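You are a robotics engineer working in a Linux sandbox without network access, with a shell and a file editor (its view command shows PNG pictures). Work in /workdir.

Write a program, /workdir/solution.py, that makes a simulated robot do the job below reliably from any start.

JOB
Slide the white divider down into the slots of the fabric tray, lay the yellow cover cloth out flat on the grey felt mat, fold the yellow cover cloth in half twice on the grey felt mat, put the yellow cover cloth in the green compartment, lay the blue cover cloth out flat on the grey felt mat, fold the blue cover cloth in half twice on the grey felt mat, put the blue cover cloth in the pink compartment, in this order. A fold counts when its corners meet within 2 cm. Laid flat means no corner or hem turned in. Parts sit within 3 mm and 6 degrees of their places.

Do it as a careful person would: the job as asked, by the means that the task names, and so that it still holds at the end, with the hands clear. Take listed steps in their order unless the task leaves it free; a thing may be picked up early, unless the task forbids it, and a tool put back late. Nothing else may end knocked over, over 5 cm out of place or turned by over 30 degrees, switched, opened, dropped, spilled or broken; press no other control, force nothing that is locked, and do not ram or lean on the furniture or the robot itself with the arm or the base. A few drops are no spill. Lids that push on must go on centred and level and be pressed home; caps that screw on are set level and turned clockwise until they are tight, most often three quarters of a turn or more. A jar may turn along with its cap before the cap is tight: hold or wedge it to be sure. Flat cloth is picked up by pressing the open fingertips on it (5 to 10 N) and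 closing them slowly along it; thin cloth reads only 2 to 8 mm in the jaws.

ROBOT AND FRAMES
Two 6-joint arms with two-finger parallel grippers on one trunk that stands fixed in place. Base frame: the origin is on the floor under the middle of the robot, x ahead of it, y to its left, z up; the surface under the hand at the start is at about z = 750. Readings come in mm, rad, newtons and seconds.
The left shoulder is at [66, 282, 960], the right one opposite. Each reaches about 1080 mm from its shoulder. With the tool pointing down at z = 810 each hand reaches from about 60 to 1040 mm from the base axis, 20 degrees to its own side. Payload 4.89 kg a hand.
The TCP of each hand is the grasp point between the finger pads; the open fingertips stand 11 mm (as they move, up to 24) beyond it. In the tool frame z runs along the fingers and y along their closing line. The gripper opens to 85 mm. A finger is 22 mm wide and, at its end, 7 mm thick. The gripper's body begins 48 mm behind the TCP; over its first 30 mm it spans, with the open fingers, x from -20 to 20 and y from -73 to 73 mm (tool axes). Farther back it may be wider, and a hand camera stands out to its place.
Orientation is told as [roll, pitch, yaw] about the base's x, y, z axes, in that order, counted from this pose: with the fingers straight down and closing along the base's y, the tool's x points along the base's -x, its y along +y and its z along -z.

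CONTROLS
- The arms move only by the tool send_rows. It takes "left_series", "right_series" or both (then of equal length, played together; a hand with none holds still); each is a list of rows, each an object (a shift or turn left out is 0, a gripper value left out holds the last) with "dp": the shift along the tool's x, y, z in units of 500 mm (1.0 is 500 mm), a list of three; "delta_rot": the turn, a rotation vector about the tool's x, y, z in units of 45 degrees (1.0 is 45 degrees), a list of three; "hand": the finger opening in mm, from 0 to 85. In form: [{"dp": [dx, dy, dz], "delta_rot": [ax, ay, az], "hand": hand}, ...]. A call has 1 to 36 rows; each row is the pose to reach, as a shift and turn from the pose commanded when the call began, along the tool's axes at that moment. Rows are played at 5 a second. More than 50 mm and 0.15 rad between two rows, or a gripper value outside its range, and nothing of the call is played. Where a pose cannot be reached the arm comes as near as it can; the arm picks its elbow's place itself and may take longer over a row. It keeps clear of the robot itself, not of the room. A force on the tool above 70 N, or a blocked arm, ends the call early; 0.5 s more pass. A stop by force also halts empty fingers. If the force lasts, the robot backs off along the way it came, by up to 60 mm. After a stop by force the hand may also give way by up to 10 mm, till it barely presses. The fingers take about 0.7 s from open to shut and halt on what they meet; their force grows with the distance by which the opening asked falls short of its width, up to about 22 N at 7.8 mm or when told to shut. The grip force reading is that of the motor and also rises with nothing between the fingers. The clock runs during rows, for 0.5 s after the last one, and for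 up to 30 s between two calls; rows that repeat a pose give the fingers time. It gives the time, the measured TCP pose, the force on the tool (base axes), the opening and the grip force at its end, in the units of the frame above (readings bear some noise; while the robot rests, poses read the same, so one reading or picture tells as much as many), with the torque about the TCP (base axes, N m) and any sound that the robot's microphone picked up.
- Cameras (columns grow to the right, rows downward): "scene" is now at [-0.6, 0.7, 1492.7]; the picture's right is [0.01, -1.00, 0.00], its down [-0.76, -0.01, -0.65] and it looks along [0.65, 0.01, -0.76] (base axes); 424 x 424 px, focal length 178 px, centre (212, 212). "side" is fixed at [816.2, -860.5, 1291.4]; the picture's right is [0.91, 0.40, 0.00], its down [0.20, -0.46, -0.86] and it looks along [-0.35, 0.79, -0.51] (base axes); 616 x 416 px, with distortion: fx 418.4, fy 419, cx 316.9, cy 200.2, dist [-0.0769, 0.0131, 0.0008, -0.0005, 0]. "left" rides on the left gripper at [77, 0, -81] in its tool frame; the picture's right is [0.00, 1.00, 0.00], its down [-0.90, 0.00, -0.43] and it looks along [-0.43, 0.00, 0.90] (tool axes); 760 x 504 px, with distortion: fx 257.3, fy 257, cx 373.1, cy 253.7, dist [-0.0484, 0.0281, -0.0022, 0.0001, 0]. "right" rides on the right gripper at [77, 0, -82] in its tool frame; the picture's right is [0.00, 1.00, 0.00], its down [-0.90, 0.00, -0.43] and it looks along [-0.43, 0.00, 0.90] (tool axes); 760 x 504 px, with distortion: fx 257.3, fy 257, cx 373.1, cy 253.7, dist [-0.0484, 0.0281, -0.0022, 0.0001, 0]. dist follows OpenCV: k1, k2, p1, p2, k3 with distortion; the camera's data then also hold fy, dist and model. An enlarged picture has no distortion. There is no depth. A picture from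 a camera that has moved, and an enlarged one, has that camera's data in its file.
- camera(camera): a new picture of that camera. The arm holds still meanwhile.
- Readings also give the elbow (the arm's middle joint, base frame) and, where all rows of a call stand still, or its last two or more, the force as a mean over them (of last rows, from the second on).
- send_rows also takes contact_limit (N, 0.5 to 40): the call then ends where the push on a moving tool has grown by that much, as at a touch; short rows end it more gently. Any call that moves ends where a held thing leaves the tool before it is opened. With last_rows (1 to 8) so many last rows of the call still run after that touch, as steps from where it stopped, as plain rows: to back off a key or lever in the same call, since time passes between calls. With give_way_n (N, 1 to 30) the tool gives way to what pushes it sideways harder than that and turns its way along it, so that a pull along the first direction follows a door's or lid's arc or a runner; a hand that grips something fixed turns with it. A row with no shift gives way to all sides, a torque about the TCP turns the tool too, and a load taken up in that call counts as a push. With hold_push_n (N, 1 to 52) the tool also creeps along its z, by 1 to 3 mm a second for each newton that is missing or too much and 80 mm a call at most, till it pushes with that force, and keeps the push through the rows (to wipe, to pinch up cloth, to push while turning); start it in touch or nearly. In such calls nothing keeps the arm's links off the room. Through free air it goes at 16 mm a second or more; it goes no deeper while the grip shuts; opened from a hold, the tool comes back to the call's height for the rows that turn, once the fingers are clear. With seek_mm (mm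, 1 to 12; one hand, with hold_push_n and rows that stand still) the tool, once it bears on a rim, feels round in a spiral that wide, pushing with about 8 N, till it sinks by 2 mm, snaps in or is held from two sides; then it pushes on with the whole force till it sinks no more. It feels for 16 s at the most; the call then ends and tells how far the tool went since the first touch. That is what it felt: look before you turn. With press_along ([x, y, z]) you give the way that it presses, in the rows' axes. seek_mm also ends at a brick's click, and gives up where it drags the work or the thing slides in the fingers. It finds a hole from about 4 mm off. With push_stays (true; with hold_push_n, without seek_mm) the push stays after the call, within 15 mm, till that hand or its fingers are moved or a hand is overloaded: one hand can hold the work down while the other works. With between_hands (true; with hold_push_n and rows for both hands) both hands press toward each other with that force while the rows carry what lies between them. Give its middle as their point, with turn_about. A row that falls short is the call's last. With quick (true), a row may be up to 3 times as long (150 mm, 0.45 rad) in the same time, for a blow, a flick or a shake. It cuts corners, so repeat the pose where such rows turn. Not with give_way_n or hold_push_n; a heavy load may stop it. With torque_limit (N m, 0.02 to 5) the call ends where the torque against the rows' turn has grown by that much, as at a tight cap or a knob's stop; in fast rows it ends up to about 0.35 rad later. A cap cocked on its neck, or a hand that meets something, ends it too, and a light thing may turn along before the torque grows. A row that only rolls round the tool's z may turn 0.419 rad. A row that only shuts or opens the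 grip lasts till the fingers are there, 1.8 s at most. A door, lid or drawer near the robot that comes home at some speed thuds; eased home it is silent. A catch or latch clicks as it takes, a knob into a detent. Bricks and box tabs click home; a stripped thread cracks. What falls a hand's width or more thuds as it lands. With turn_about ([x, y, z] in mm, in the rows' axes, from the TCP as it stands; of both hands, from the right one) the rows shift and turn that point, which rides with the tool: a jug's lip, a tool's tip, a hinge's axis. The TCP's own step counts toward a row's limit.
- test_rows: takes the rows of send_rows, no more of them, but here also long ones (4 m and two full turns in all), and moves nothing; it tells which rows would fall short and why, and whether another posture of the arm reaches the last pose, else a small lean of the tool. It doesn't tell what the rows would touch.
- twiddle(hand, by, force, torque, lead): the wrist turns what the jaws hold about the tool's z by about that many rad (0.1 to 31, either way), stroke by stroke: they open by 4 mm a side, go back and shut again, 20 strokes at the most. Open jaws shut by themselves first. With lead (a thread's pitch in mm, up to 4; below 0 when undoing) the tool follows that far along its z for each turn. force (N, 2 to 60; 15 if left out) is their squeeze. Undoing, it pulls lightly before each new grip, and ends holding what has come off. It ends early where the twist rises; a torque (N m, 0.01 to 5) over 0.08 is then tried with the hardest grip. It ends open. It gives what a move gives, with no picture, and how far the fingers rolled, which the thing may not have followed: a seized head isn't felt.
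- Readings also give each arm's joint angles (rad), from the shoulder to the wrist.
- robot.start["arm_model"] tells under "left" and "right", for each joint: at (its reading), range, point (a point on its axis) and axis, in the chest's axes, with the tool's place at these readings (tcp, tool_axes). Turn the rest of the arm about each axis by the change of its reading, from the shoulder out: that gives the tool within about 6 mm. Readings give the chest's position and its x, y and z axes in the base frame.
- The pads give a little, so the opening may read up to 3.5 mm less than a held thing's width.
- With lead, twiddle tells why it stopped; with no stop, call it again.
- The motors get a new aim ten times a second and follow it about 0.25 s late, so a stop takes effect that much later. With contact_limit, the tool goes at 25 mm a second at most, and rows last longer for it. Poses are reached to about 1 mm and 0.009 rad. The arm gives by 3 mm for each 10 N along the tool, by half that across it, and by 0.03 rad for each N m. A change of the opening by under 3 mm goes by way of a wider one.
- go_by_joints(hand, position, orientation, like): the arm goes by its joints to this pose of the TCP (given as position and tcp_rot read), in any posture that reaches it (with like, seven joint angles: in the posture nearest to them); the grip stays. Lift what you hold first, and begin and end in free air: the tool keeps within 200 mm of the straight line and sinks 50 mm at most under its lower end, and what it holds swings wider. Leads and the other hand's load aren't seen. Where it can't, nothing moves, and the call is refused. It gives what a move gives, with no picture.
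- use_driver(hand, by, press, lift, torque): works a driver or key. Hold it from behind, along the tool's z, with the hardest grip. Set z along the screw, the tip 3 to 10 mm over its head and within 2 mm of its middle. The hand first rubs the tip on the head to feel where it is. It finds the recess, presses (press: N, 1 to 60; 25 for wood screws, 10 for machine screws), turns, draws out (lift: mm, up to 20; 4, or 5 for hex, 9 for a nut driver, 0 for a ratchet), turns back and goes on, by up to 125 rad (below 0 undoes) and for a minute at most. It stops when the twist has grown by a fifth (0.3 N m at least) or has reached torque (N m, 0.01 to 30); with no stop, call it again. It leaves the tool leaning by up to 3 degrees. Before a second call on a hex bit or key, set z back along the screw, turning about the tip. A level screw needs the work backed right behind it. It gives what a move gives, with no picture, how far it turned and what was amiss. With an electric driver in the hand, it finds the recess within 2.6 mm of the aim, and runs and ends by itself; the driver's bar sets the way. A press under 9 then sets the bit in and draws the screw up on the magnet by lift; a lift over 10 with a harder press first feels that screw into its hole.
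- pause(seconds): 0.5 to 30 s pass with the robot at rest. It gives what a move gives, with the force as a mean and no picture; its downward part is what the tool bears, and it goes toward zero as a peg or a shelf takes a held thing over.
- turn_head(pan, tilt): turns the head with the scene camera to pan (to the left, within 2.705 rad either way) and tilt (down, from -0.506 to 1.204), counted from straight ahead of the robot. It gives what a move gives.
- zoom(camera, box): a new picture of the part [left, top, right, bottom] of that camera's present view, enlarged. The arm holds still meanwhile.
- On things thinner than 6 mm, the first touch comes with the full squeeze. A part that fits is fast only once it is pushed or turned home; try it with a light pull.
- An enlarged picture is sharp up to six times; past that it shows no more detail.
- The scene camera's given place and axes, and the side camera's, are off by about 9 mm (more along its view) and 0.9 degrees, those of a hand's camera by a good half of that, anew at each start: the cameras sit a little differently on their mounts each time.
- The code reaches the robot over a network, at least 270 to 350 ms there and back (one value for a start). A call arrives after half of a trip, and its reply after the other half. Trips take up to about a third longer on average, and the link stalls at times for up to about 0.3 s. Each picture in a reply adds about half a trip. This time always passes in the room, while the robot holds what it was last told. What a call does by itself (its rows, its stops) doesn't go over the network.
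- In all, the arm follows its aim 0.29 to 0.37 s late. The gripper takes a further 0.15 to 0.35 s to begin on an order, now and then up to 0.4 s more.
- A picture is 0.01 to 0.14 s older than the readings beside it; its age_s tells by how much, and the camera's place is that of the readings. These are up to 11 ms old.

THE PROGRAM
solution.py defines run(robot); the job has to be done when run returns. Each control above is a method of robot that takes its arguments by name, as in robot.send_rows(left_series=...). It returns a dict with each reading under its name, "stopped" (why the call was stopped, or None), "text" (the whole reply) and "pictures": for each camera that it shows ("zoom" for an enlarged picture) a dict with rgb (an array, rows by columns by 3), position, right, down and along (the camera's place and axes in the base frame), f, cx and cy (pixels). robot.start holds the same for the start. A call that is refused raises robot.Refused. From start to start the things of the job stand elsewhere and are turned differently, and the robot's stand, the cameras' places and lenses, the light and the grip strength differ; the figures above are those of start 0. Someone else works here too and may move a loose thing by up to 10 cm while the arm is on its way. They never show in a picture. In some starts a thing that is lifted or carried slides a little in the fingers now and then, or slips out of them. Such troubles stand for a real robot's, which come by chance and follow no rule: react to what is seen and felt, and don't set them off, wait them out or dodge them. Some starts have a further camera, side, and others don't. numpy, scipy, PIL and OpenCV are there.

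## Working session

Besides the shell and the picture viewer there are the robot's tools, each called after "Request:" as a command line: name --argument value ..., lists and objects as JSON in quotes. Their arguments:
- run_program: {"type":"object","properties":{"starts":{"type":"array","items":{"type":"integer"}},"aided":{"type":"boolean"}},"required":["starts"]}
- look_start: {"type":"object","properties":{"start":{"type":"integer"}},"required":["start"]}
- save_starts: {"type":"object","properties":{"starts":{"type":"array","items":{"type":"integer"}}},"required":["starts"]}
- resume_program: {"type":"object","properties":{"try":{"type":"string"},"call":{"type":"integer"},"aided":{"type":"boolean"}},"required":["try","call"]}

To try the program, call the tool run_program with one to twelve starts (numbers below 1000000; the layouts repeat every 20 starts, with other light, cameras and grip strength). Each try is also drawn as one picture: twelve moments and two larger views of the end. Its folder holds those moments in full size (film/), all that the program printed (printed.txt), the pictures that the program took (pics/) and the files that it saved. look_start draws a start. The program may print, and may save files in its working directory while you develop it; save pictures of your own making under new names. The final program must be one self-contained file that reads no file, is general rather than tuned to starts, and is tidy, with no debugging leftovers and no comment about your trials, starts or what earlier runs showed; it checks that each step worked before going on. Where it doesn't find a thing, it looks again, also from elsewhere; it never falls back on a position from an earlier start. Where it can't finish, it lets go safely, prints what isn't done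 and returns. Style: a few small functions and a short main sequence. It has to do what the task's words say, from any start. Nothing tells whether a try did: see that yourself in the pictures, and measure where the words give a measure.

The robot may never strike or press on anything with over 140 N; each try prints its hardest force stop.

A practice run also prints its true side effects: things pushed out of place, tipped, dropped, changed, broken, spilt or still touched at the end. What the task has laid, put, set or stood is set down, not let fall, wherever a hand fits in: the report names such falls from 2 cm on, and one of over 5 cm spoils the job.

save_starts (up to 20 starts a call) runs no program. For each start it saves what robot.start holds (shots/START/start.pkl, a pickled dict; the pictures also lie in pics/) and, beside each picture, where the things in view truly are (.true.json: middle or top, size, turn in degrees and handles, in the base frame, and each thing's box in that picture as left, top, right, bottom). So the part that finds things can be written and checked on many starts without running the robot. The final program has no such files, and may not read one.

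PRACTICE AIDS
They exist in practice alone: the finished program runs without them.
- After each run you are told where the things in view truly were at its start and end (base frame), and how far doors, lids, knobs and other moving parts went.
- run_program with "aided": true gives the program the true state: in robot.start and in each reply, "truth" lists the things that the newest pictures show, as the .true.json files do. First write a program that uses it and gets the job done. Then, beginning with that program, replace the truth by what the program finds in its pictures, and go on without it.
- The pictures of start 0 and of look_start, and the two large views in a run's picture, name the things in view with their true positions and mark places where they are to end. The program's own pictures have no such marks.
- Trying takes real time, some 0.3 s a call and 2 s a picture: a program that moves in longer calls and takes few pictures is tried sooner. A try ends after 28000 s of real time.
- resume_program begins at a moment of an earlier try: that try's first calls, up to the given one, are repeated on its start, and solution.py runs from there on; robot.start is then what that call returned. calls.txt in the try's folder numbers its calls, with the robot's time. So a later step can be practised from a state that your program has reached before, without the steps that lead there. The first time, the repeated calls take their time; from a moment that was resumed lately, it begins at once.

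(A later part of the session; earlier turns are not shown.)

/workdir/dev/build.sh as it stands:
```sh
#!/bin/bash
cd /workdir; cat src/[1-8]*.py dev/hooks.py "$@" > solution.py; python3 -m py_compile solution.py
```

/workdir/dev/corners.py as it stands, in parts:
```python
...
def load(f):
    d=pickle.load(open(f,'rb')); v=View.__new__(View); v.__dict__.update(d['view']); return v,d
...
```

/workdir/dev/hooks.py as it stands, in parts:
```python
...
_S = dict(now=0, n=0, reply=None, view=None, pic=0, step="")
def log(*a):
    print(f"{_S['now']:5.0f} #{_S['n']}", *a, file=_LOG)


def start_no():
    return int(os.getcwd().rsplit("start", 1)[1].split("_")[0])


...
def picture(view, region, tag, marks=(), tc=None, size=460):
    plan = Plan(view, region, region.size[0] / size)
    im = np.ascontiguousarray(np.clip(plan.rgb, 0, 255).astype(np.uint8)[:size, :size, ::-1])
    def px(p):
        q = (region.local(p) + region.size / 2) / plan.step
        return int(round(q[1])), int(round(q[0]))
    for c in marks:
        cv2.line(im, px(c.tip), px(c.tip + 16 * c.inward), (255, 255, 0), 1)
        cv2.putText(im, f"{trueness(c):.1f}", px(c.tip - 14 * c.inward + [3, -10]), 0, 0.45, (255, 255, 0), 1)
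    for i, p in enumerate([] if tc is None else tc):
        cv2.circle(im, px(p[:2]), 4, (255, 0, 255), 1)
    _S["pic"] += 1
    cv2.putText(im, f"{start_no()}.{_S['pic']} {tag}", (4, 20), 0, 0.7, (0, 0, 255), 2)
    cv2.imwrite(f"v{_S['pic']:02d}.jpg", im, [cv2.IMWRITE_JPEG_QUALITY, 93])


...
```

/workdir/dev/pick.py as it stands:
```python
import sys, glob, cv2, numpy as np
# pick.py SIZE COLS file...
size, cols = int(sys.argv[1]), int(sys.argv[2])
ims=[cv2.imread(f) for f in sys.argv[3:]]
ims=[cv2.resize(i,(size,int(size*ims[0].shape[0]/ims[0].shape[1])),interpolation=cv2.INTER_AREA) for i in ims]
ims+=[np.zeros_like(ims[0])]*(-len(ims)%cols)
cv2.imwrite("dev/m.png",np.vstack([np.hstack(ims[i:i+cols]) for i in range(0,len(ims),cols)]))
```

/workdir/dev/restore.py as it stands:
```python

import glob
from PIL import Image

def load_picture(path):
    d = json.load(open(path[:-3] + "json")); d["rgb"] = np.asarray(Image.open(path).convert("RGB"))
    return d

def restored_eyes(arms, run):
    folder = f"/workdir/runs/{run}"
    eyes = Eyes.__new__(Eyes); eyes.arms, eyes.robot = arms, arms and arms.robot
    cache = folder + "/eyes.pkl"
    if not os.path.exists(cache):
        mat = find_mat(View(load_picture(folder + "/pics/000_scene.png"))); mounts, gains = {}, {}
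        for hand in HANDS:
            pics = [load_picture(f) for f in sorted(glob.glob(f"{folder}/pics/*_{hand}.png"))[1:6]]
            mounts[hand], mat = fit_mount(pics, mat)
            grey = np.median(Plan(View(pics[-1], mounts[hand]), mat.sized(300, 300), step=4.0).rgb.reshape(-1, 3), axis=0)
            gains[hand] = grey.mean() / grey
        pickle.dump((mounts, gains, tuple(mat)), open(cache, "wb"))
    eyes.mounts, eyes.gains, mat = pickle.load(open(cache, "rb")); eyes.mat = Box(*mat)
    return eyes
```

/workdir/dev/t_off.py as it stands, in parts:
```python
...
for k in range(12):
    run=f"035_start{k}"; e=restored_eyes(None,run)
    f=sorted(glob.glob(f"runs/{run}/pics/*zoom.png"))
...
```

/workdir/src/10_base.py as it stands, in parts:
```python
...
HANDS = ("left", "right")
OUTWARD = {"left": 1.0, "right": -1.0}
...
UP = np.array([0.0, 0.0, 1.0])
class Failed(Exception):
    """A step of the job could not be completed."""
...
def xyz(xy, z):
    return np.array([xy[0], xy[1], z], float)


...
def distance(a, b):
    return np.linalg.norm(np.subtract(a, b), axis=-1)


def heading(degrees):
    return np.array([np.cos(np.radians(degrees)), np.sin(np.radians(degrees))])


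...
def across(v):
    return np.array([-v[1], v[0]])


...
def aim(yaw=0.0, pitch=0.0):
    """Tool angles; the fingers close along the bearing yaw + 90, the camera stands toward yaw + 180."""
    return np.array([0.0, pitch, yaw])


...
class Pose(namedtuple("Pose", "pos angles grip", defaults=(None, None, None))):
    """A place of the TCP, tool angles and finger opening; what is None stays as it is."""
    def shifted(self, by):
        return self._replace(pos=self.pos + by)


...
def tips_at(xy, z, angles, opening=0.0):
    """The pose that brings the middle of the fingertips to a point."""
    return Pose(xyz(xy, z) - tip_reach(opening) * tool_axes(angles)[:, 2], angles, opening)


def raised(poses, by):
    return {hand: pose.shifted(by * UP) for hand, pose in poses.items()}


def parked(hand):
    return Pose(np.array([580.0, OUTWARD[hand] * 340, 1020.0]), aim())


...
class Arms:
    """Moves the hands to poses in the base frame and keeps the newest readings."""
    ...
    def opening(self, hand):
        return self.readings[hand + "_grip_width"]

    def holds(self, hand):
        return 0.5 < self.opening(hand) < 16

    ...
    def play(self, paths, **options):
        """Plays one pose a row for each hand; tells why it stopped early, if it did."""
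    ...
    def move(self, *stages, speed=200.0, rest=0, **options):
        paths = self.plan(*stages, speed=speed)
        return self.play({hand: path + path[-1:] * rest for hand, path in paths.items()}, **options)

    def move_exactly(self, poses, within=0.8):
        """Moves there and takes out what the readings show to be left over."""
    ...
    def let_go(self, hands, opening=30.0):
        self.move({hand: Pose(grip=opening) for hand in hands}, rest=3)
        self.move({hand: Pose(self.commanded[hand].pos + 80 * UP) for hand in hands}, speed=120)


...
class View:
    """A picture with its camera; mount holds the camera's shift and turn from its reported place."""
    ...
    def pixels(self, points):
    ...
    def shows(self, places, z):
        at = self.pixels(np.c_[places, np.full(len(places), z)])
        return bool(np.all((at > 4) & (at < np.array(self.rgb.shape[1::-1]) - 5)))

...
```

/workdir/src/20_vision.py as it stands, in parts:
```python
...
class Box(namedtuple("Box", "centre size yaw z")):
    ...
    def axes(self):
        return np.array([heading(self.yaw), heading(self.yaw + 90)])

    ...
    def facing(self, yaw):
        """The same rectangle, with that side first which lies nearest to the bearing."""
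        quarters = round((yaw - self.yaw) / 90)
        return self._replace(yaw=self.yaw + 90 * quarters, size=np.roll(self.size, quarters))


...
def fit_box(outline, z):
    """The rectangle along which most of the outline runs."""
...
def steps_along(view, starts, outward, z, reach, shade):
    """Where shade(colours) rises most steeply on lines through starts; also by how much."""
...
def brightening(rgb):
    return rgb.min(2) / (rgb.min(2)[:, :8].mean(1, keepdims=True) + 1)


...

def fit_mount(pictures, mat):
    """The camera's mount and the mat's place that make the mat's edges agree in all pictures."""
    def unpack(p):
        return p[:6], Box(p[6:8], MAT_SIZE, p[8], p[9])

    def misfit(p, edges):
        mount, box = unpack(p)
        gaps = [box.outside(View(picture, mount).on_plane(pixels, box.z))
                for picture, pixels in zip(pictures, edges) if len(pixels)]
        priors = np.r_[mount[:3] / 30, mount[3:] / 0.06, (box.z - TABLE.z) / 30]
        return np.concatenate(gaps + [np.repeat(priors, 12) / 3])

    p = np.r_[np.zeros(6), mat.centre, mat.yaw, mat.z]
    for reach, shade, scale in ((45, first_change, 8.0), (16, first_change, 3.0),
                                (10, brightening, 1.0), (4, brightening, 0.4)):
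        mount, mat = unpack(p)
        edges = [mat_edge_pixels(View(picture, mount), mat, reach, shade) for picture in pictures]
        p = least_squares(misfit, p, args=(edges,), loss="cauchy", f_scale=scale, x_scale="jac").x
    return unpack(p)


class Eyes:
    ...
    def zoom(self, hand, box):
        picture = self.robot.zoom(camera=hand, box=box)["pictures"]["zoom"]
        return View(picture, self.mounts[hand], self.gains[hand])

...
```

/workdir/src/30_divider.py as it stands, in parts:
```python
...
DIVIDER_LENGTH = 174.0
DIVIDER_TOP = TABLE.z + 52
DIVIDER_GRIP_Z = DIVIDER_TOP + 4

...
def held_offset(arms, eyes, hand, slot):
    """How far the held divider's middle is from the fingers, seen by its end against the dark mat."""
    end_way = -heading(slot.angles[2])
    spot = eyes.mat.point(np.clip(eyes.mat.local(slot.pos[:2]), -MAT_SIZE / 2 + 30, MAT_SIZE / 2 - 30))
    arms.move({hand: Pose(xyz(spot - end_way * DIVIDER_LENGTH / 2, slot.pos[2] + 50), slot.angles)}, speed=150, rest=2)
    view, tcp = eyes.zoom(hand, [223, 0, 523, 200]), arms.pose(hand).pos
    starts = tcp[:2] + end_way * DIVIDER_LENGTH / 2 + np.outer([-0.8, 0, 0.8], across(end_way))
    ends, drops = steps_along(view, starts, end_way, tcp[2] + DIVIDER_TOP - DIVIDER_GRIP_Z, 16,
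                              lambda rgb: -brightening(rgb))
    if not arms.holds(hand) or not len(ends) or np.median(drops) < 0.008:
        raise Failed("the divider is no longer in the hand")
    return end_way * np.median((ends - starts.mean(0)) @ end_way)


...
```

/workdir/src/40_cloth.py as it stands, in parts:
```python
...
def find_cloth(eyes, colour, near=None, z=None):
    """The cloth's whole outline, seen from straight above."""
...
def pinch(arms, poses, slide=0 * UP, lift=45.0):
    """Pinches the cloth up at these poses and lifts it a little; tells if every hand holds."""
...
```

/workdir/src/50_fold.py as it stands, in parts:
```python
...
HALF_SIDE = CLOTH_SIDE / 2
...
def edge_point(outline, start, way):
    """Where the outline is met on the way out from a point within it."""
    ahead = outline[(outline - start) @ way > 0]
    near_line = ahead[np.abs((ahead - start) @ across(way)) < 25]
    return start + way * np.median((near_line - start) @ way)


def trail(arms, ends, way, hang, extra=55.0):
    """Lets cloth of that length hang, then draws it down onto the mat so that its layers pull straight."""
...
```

```bash
cd /workdir; python3 - <<'E'
p='src/30_divider.py'; s=open(p).read()
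a=s.index("    starts = tcp[:2] + end_way"); b=s.index("    return end_way * np.median")
s=s[:a]+'''    starts, z = tcp[:2] + end_way * DIVIDER_LENGTH / 2 + np.outer([-1, 0, 1], across(end_way)), tcp[2] - GRIP_ABOVE_TOP
    reach = max((reach for reach in range(4, 17) if view.shows(starts + reach * end_way, z)), default=3)
    ends, drops = steps_along(view, starts, end_way, z, reach, lambda rgb: -brightening(rgb))
    if not arms.holds(hand) or not len(ends) or np.median(drops) < 0.008:
        raise Failed("the divider is no longer in the hand")
'''+s[b:]
s=s.replace("DIVIDER_GRIP_Z = DIVIDER_TOP + 4","GRIP_ABOVE_TOP = 4.0\nDIVIDER_GRIP_Z = DIVIDER_TOP + GRIP_ABOVE_TOP")
open(p,'w').write(s)
E
cat >> dev/restore.py <<'E'


def snap(arms, camera, box, tag):
    im = np.ascontiguousarray(np.asarray(arms.robot.zoom(camera=camera, box=list(box))["pictures"]["zoom"]["rgb"])[..., ::-1])
    h, w = im.shape[:2]; m = min(h, w)
    im = cv2.resize(im[(h - m) // 2:(h + m) // 2, (w - m) // 2:(w + m) // 2], (460, 460))
    _S["pic"] += 1
    cv2.putText(im, f"{start_no()}.{_S['pic']} {tag}", (4, 20), 0, 0.7, (0, 0, 255), 2)
    cv2.imwrite(f"v{_S['pic']:02d}.jpg", im)


def side_snap(arms, point, half, tag):
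    if "side" not in _S:
        _S["side"] = View(load_picture(glob.glob(f"/workdir/runs/03*_start{start_no()}/pics/000_side.png")[0]))
    v = _S["side"]; c = v.pixels(np.array(point, float)); r = half * v.focal[0] / distance(point, v.pos)
    snap(arms, "side", [int(c[0] - 1.48 * r), int(c[1] - r), int(c[0] + 1.48 * r), int(c[1] + r)], tag)


def saved_outline(run, number):
    return pickle.load(open(f"/workdir/runs/{run}/v{number:02d}.pkl", "rb"))["o"]
E
cat > dev/g1.py <<'E'

@guarded
def run(robot):
    k = start_no(); arms = Arms(robot); eyes = restored_eyes(arms, f"035_start{k}"); mat = eyes.mat
    colour = ["yellow", "blue"][k % 2]
    outline = saved_outline(f"035_start{k}", {2: 8, 11: 7, 3: 9, 4: 7, 0: 9, 1: 7}[k])
    _S["step"] = "fold2"; hand = "right"
    box = fit_box(outline, mat.z).facing(0)
    edge = edge_point(outline, box.centre, box.axes[0])
    start = {hand: tips_at(edge - 11 * box.axes[0], mat.z + 7, aim(box.yaw), 40)}
    pinch(arms, start, lift=28)
    end = tips_at(mat.centre + [30, -105], mat.z + 12, aim(0))
    way, hang, extra = heading(-90), 196, 55
    def back(run, rise):
        return {hand: end.shifted(xyz(-run * way, rise))}
    arms.move({hand: Pose(xyz(edge - 70 * box.axes[0], end.pos[2] + hang))}, speed=100)
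    arms.move(back(extra + 1.35 * hang, hang - 2), speed=120, rest=3)
    side_snap(arms, arms.commanded[hand].pos - 110 * UP, 140, "hang")
    snap(arms, "scene", [120, 130, 260, 270], "hang")
    arms.move(back(extra, 6), {hand: end}, speed=90, rest=1)
    arms.let_go([hand])
    o = find_cloth(eyes, colour, mat.centre)
    side_snap(arms, xyz(o.mean(0), 760), 90, "laid")
E
dev/build.sh dev/restore.py dev/g1.py
```

```text
(no output)
```

Request:
resume_program --try "035_start2" --call 133 --aided true

```text
start 2: the program ran to its end; ended at 394 s after 15 calls; force stops 0; side effects: none; picture: runs/036_start2/film.png
truly, at the start (base frame, mm): white divider middle [615.0, -475.0, 779.0], turned -13.0 degrees; yellow cover cloth middle [556.0, 307.0, 767.0], its own corners [[517.0, 301.0, 752.0], [540.0, 397.0, 751.0], [505.0, 247.0, 774.0], [600.0, 181.0, 751.0]], 27% lying open; grey felt mat top [625.0, -15.0, 754.0], turned -90.0 degrees; green compartment top [723.0, -315.0, 757.0], turned -90.0 degrees; blue cover cloth middle [750.0, 308.0, 766.0], its own corners [[645.0, 335.0, 751.0], [712.0, 268.0, 751.0], [785.0, 182.0, 751.0], [804.0, 389.0, 751.0]], 35% lying open; pink compartment top [544.0, -315.0, 757.0], turned -90.0 degrees; fabric tray middle [633.0, -315.0, 770.0], turned -90.0 degrees; slotted stand middle [615.0, -475.0, 760.0], turned -103.0 degrees; light switch rocker middle [1036.0, 200.0, 1143.0], turned to 7.0 degrees (shut -7.0, open 7.0)
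truly, at the end (base frame, mm): white divider middle [632.0, -315.0, 780.0], turned -90.0 degrees; yellow cover cloth middle [646.0, -35.0, 764.0], its own corners [[601.0, 40.0, 772.0], [627.0, 33.0, 761.0], [727.0, 55.0, 755.0], [675.0, 55.0, 768.0]], 29% lying open; grey felt mat top [625.0, -15.0, 754.0], turned -90.0 degrees; green compartment top [722.0, -315.0, 757.0], turned -90.0 degrees; blue cover cloth middle [750.0, 308.0, 766.0], its own corners [[645.0, 335.0, 751.0], [712.0, 268.0, 751.0], [785.0, 182.0, 751.0], [804.0, 389.0, 751.0]], 35% lying open; pink compartment top [543.0, -315.0, 757.0], turned -90.0 degrees; fabric tray middle [633.0, -315.0, 770.0], turned -90.0 degrees
truly, parts that move: light switch rocker turns from -7 (shut) to 7 (open) degrees: 7 at the start, 7 to 7 on the way, 7 at the end
```

Request:
resume_program --try "035_start11" --call 127 --aided true

```text
start 11: the program ran to its end; ended at 373 s after 16 calls; force stops 0; side effects: none; picture: runs/037_start11/film.png
truly, at the start (base frame, mm): white divider middle [610.0, -517.0, 779.0], turned 8.0 degrees; yellow cover cloth middle [556.0, 307.0, 767.0], its own corners [[517.0, 301.0, 752.0], [540.0, 397.0, 751.0], [505.0, 247.0, 774.0], [600.0, 181.0, 751.0]], 27% lying open; grey felt mat top [625.0, -15.0, 754.0], turned -90.0 degrees; green compartment top [723.0, -315.0, 757.0], turned -90.0 degrees; blue cover cloth middle [750.0, 308.0, 766.0], its own corners [[645.0, 335.0, 751.0], [712.0, 268.0, 751.0], [785.0, 182.0, 751.0], [804.0, 389.0, 751.0]], 35% lying open; pink compartment top [544.0, -315.0, 757.0], turned -90.0 degrees; fabric tray middle [633.0, -315.0, 770.0], turned -90.0 degrees; slotted stand middle [610.0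, -517.0, 760.0], turned -82.0 degrees; light switch rocker middle [1036.0, 200.0, 1143.0], turned to 7.0 degrees (shut -7.0, open 7.0)
truly, at the end (base frame, mm): white divider middle [633.0, -314.0, 780.0], turned -90.0 degrees; yellow cover cloth middle [556.0, 307.0, 767.0], its own corners [[517.0, 301.0, 752.0], [540.0, 397.0, 751.0], [505.0, 246.0, 773.0], [600.0, 181.0, 751.0]], 27% lying open; grey felt mat top [625.0, -15.0, 754.0], turned -90.0 degrees; green compartment top [723.0, -315.0, 757.0], turned -90.0 degrees; blue cover cloth middle [646.0, -36.0, 762.0], its own corners [[671.0, 57.0, 757.0], [656.0, 63.0, 755.0], [610.0, 45.0, 770.0], [642.0, 46.0, 756.0]], 28% lying open; pink compartment top [544.0, -315.0, 757.0], turned -90.0 degrees; fabric tray middle [633.0, -315.0, 770.0], turned -90.0 degrees
truly, parts that move: light switch rocker turns from -7 (shut) to 7 (open) degrees: 7 at the start, 7 to 7 on the way, 7 at the end; door lever turns from 0 (shut) to 40 (open) degrees: -0 at the start, -0 to -0 on the way, -0 at the end
```

```bash
cd /workdir; ls -d runs/03[67]*; for d in runs/036* runs/037*; do stat -c '%y' $d/solution.py $d/log.txt; cat $d/log.txt | cut -c1-200; done; python3 dev/pick.py 400 4 runs/036*/v*.jpg runs/037*/v*.jpg
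```

```text
runs/036_start2
runs/037_start11
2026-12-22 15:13:30.670525616 +0000
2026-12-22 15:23:46.162926800 +0000
  368 #5 PINCH fold2 True r[729,-16]y1o40 w2.0 g21
  392 #14 SEEN v3 yellow after fold2 A=0.27 box[194,125] around[204,130] short[54,2,15,3] dent-39 | open 0.29 top 792 SPREAD 128 flat127 [[-56,-6,22],[-30,-13,11],[70,9,5],[18,9,18]]
  392 #15 END
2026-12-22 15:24:40.164080188 +0000
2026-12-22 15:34:22.418906194 +0000
  348 #6 PINCH fold2 True r[725,-14]y-0o40 w2.9 g4
  372 #15 SEEN v3 blue after fold2 A=0.28 box[159,139] around[177,142] short[24,5,5,18] dent-20 | open 0.28 top 791 SPREAD 64 flat62 [[26,4,7],[11,10,5],[-35,-8,20],[-3,-7,6]]
  372 #16 END
```

View /workdir/dev/m.png

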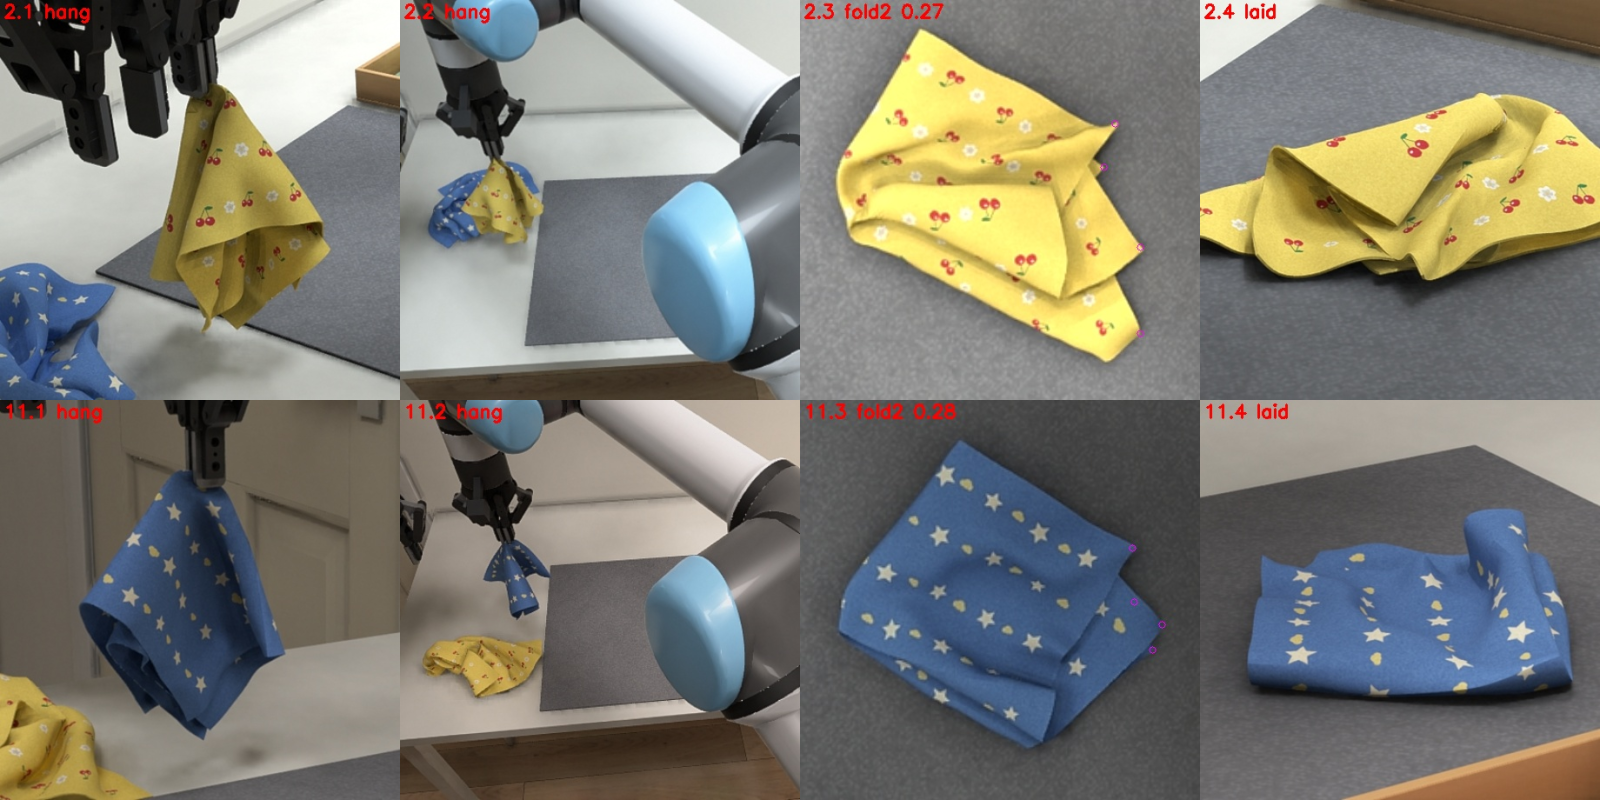

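```bash
cd /workdir; cat dev/e6.py dev/e7.py | cut -c1-200; for r in 025 026 027 028 029 030 031; do echo $r $(grep -h "SPREAD" runs/$r*/log.txt | cut -c1-60) $(grep -h "TRUTH" runs/$r*/log.txt | tail -1 | cut -c1-130); done; python3 - <<'E'
import pickle,numpy as np
d=pickle.load(open('/workdir/shots/0/start.pkl','rb'))
for h in ('left','right'): print([np.round(np.degrees(j['range'])).tolist() for j in d['arm_model'][h]['joints']] if 'joints' in d['arm_model'][h] else str(d['arm_model'][h])[:600])
E
```

```text
@guarded
def run(robot):
    a = Arms(robot)
    h = "right"
    dx, slide, lean, f, o = VARIANTS[(run_no() - BASE) % len(VARIANTS)]
    rot = aim(0, -lean)
    tip = np.array([575 + dx, -20, 757 + 2 + 11 * np.sin(np.radians(abs(lean)))])
    p = Pose(tip - tip_reach(o) * rot[:, 2], rot, o)
    a.move(raised({h: p}, 80)); a.move({h: p}, speed=120)
    snap(a, h, f"before dx{dx} s{slide} l{lean}")
    rows = [p] * 4 + [p._replace(pos=p.pos + [s, 0, 0]) for s in np.linspace(0, slide, 4)[1:]]
    q = rows[-1]
    rows += [q] + [q._replace(grip=g) for g in list(np.arange(o - 10, 19, -10.)) + [0, 0]]
    a.play({h: rows}, hold_push_n=f)
    say(a, "pinched")
    a.move({h: Pose(q.pos + 28 * UP, p.rot, 0)}, speed=100, rest=1)
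    snap(a, h, f"w{a.opening(h)}")
    a.move({h: Pose(q.pos + 190 * UP, p.rot, 0)}, speed=100)
    snap(a, "side", "hang", (290, 100, 490, 300))
    ends = {h: Pose(np.array([q.pos[0], -85, 754 + SHUT_REACH + 12]), p.rot, 0)}
    lay(a, ends, np.array([0., -1]), 175, 12)
    tc = overhead(a, "yellow", "fold2")
    log("SPREAD", spreadof(tc))

BASE = 27
VARIANTS = [(-10, 0, 6, 8, 40), (-11, 9, 6, 8, 40)]
@guarded
def run(robot):
    a = Arms(robot)
    two, lean, low, extra = VARIANTS[(run_no() - BASE) % len(VARIANTS)]
    o = 40
    poses = {}
    for h, x, l in (("right", 566, -lean), ("left", 705, lean))[:1 + two]:
        rot = aim(0, l)
        tip = np.array([x, -20, 757 + 2 + 11 * np.sin(np.radians(abs(lean)))])
        poses[h] = Pose(tip - tip_reach(o) * rot[:, 2], rot, o)
    log("REACH", robot.test_rows(**{h + "_series": [a.row(h, p._replace(pos=p.pos + 80 * UP)), a.row(h, p)] for h, p in poses.items()})["text"])
    pinch2(a, poses, 8)
    hang = 139 if two else 185
    def at(y, z):
        return {h: Pose(np.array([p.pos[0] + (2 if h == "right" else -2), y, 754 + SHUT_REACH + z]), p.rot, 0) for h, p in poses.items()}
    a.move(at(-20, hang + 15), speed=100)
    say(a, "lifted")
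    a.move(at(-115 + extra + 1.35 * hang, hang + 5), speed=100, rest=3)
    snap(a, "side", "hang", (290, 100, 490, 300))
    a.move(at(-115 + extra, low), at(-115, 12), speed=90, rest=1)
    snap(a, "side", "laid", (290, 100, 490, 300))
    say(a, "laid")
    let_go(a, poses)
    tc = overhead(a, "yellow", "fold2")
    log("SPREAD", spreadof(tc))

BASE = 29
VARIANTS = [(1, 9, 18, 55), (0, 6, 18, 55)]
025
026 SPREAD 174.0 TRUTH fold2 yellow [[503, -35, 768], [540, -29, 755], [589, 116, 764], [571, 34, 761]] 0.3 top 805.0 sides [40, 153, 84, 97]
027 SPREAD 41.0 TRUTH fold2 yellow [[545, -12, 755], [553, 12, 755], [540, 27, 767], [530, 21, 759]] 0.27 top 783.0 sides [25, 23, 14, 36]
028 SPREAD 37.0 TRUTH fold2 yellow [[561, 1, 755], [554, 26, 755], [546, 33, 765], [541, 26, 760]] 0.26 top 782.0 sides [26, 15, 10, 32]
029 SPREAD 99.0 TRUTH fold2 yellow [[582, 7, 755], [673, 47, 755], [666, 53, 759], [584, 11, 755]] 0.31 top 787.0 sides [99, 10, 92, 4]
030 SPREAD 14.0 TRUTH fold2 yellow [[536, -10, 755], [536, -6, 755], [529, 1, 761], [526, -6, 757]] 0.26 top 784.0 sides [4, 12, 9, 11]
031 SPREAD 20.0 TRUTH stowed yellow [[656, -256, 769], [660, -252, 769], [656, -243, 784], [650, -241, 778]] 0.23 top 794.0 sides [6, 18, 9, 18
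{'at': [-0.04049, 0.12514, 0.0, 1.60291, 1.72823, 1.57045, -0.04032], 'range': [[-2.96706, 2.96706], [-1.65806, 1.95477], [0.0, 0.0], [0.03491, 2.86234], [-1.15192, 4.76475], [-2.96706, 2.96706], [-3.05433, 3.05433]], 'point': [[60.0, 420.0, 0.0], [65.6, 282.1, 0.0], [65.6, 282.1, 0.0], [113.3, 415.1, 421.7], [500.1, 430.8, 360.3], [505.3, 303.9, 360.3], [605.2, 307.9, 260.3]], 'axis': [[0.0, 0.0, -1.0], [-0.0404, 0.9992, 0.0], [0.0, 0.0, 0.0], [-0.0404, 0.9992, 0.0], [0.0404, -0.9992, 0.0], [0.9992, 0.0404, 0.0002], [-0.0002, 0.0003, 1.0]], 'slides': [False, False, False, False, False, False,
{'at': [0.09442, 0.09477, 0.0, 1.64515, 1.74009, 1.5708, 0.09442], 'range': [[-2.96706, 2.96706], [-1.65806, 1.95477], [0.0, 0.0], [0.03491, 2.86234], [-1.15192, 4.76475], [-2.96706, 2.96706], [-3.05433, 3.05433]], 'point': [[60.0, -420.0, 0.0], [47.0, -282.6, 0.0], [47.0, -282.6, 0.0], [99.4, -409.2, 423.1], [484.1, -372.8, 357.1], [472.1, -246.4, 357.1], [571.7, -237.0, 257.1]], 'axis': [[0.0, 0.0, 1.0], [-0.0942, 0.9956, 0.0], [0.0, 0.0, 0.0], [-0.0942, 0.9956, 0.0], [0.0942, -0.9956, 0.0], [-0.9956, -0.0942, -0.0001], [0.0001, 0.0, -1.0]], 'slides': [False, False, False, False, False, Fals
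```

```bash
cd /workdir; cat > dev/g2.py <<'E'

@guarded
def run(robot):
    k = start_no(); arms = Arms(robot); eyes = restored_eyes(arms, f"035_start{k}"); mat = eyes.mat
    colour = ["yellow", "blue"][k % 2]
    outline = saved_outline(f"035_start{k}", {2: 8, 11: 7, 3: 9, 4: 7, 0: 9, 1: 7}[k])
    _S["step"] = "fold2"
    box = fit_box(outline, mat.z).facing(0); inward = box.axes[0]
    edge, spine = edge_point(outline, box.centre, -inward), edge_point(outline, box.centre, inward)
    peel = tips_at(edge + 12 * inward, mat.z + 6, aim(box.yaw), 40)
    arms.move({"left": parked("left"), "right": peel.shifted(60 * UP)}); arms.move_exactly({"right": peel.shifted(20 * UP)}, 2)
    snap(arms, "right", [223, 170, 523, 370], "before")
    arms.move({"right": peel}, speed=100)
    arms.play({"right": [peel.shifted(xyz(d * inward, 0)) for d in (0, 0, 0, 0.2 * PEEL, 0.5 * PEEL, 0.8 * PEEL, PEEL, PEEL)]}, hold_push_n=4)
    arms.move(raised({"right": arms.commanded["right"]}, 30), speed=100)
    arms.move({"right": peel.shifted(20 * UP)})
    snap(arms, "right", [223, 170, 523, 370], "peeled")
    starts = {"left": tips_at(spine - 12 * inward, mat.z + 7, aim(box.yaw, 9), 40),
              "right": tips_at(edge + DEPTH * inward, mat.z + 6, aim(box.yaw, -9), 40)}
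    pinch(arms, starts, lift=28)
    snap(arms, "right", [223, 170, 523, 470], f"w{arms.opening('right')}")
    gap = distance(spine - 12 * inward, edge + DEPTH * inward) - 2
    ends = {h: tips_at(mat.centre + [30 + OUTWARD[h] * gap / 2, -100], mat.z + 12, aim(0, 9 * OUTWARD[h])) for h in HANDS}
    trail(arms, ends, heading(-90), HALF_SIDE)
    o = find_cloth(eyes, colour, mat.centre)
    side_snap(arms, xyz(o.mean(0), 760), 90, "laid")

PEEL, DEPTH = 15, 8
E
cat > dev/last.sh <<'E'
#!/bin/bash
# last.sh N SIZE COLS : logs and pictures of the last N runs
cd /workdir; D=$(ls -d runs/* | tail -$1); for d in $D; do echo $d; grep -v "END" $d/log.txt | cut -c7-220; done; python3 dev/pick.py $2 $3 $(for d in $D; do ls $d/v*.jpg; done); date
E
chmod +x dev/last.sh; dev/build.sh dev/restore.py dev/g2.py
```

```text
(no output)
```

Request:
resume_program --try "035_start11" --call 127 --aided true

```text
start 11: the program ran to its end; ended at 383 s after 23 calls; force stops 0; side effects: none; picture: runs/038_start11/film.png
truly, at the start (base frame, mm): white divider middle [610.0, -517.0, 779.0], turned 8.0 degrees; yellow cover cloth middle [556.0, 307.0, 767.0], its own corners [[517.0, 301.0, 752.0], [540.0, 397.0, 751.0], [505.0, 247.0, 774.0], [600.0, 181.0, 751.0]], 27% lying open; grey felt mat top [625.0, -15.0, 754.0], turned -90.0 degrees; green compartment top [723.0, -315.0, 757.0], turned -90.0 degrees; blue cover cloth middle [750.0, 308.0, 766.0], its own corners [[645.0, 335.0, 751.0], [712.0, 268.0, 751.0], [785.0, 182.0, 751.0], [804.0, 389.0, 751.0]], 35% lying open; pink compartment top [544.0, -315.0, 757.0], turned -90.0 degrees; fabric tray middle [633.0, -315.0, 770.0], turned -90.0 degrees; slotted stand middle [610.0, -517.0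, 760.0], turned -82.0 degrees; light switch rocker middle [1036.0, 200.0, 1143.0], turned to 7.0 degrees (shut -7.0, open 7.0)
truly, at the end (base frame, mm): white divider middle [633.0, -314.0, 780.0], turned -90.0 degrees; yellow cover cloth middle [556.0, 307.0, 767.0], its own corners [[517.0, 301.0, 752.0], [540.0, 397.0, 751.0], [505.0, 246.0, 773.0], [600.0, 181.0, 751.0]], 27% lying open; grey felt mat top [625.0, -15.0, 754.0], turned -90.0 degrees; green compartment top [723.0, -315.0, 757.0], turned -90.0 degrees; blue cover cloth middle [660.0, -57.0, 760.0], its own corners [[589.0, 1.0, 756.0], [594.0, 2.0, 758.0], [600.0, 12.0, 766.0], [591.0, -3.0, 755.0]], 25% lying open; pink compartment top [544.0, -315.0, 757.0], turned -90.0 degrees; fabric tray middle [633.0, -315.0, 770.0], turned -90.0 degrees
truly, parts that move: light switch rocker turns from -7 (shut) to 7 (open) degrees: 7 at the start, 7 to 7 on the way, 7 at the end
```

Request:
resume_program --try "035_start2" --call 133 --aided true

```text
start 2: the program ran to its end; ended at 408 s after 22 calls; force stops 0; side effects: none; picture: runs/039_start2/film.png
truly, at the start (base frame, mm): white divider middle [615.0, -475.0, 779.0], turned -13.0 degrees; yellow cover cloth middle [556.0, 307.0, 767.0], its own corners [[517.0, 301.0, 752.0], [540.0, 397.0, 751.0], [505.0, 247.0, 774.0], [600.0, 181.0, 751.0]], 27% lying open; grey felt mat top [625.0, -15.0, 754.0], turned -90.0 degrees; green compartment top [723.0, -315.0, 757.0], turned -90.0 degrees; blue cover cloth middle [750.0, 308.0, 766.0], its own corners [[645.0, 335.0, 751.0], [712.0, 268.0, 751.0], [785.0, 182.0, 751.0], [804.0, 389.0, 751.0]], 35% lying open; pink compartment top [544.0, -315.0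, 757.0], turned -90.0 degrees; fabric tray middle [633.0, -315.0, 770.0], turned -90.0 degrees; slotted stand middle [615.0, -475.0, 760.0], turned -103.0 degrees; light switch rocker middle [1036.0, 200.0, 1143.0], turned to 7.0 degrees (shut -7.0, open 7.0)
truly, at the end (base frame, mm): white divider middle [632.0, -315.0, 780.0], turned -90.0 degrees; yellow cover cloth middle [669.0, -52.0, 760.0], its own corners [[594.0, 7.0, 769.0], [593.0, -7.0, 762.0], [643.0, 39.0, 755.0], [637.0, 38.0, 755.0]], 29% lying open; grey felt mat top [625.0, -15.0, 754.0], turned -90.0 degrees; green compartment top [722.0, -315.0, 757.0], turned -90.0 degrees; blue cover cloth middle [750.0, 308.0, 766.0], its own corners [[645.0, 335.0, 751.0], [712.0, 268.0, 751.0], [785.0, 182.0, 751.0], [804.0, 389.0, 751.0]], 35% lying open; pink compartment top [543.0, -315.0, 757.0], turned -90.0 degrees; fabric tray middle [633.0, -315.0, 770.0], turned -90.0 degrees
truly, parts that move: light switch rocker turns from -7 (shut) to 7 (open) degrees: 7 at the start, 7 to 7 on the way, 7 at the end
```

```bash
/workdir/dev/last.sh 2 340 5
```

```text
runs/038_start11
#14 PINCH fold2 True l[728,-14]y-0o40 w2.6 g6 r[602,-14]y-0o40 w3.1 g24
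#22 SEEN v4 blue after fold2 A=0.25 box[141,140] around[145,143] short[0,8,4,12] dent-9 | open 0.25 top 776 SPREAD 21 flat17 [[-4,-2,6],[0,-1,8],[6,9,16],[-2,-6,5]]
runs/039_start2
#13 PINCH fold2 True l[731,-16]y1o40 w3.4 g21 r[604,-17]y1o40 w2.4 g6
#21 SEEN v4 yellow after fold2 A=0.26 box[148,140] around[168,153] short[4,13,13,0] dent-37 | open 0.29 top 782 SPREAD 68 flat68 [[-23,-12,19],[-24,-26,12],[26,20,5],[20,19,5]]
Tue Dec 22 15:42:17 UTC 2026
```

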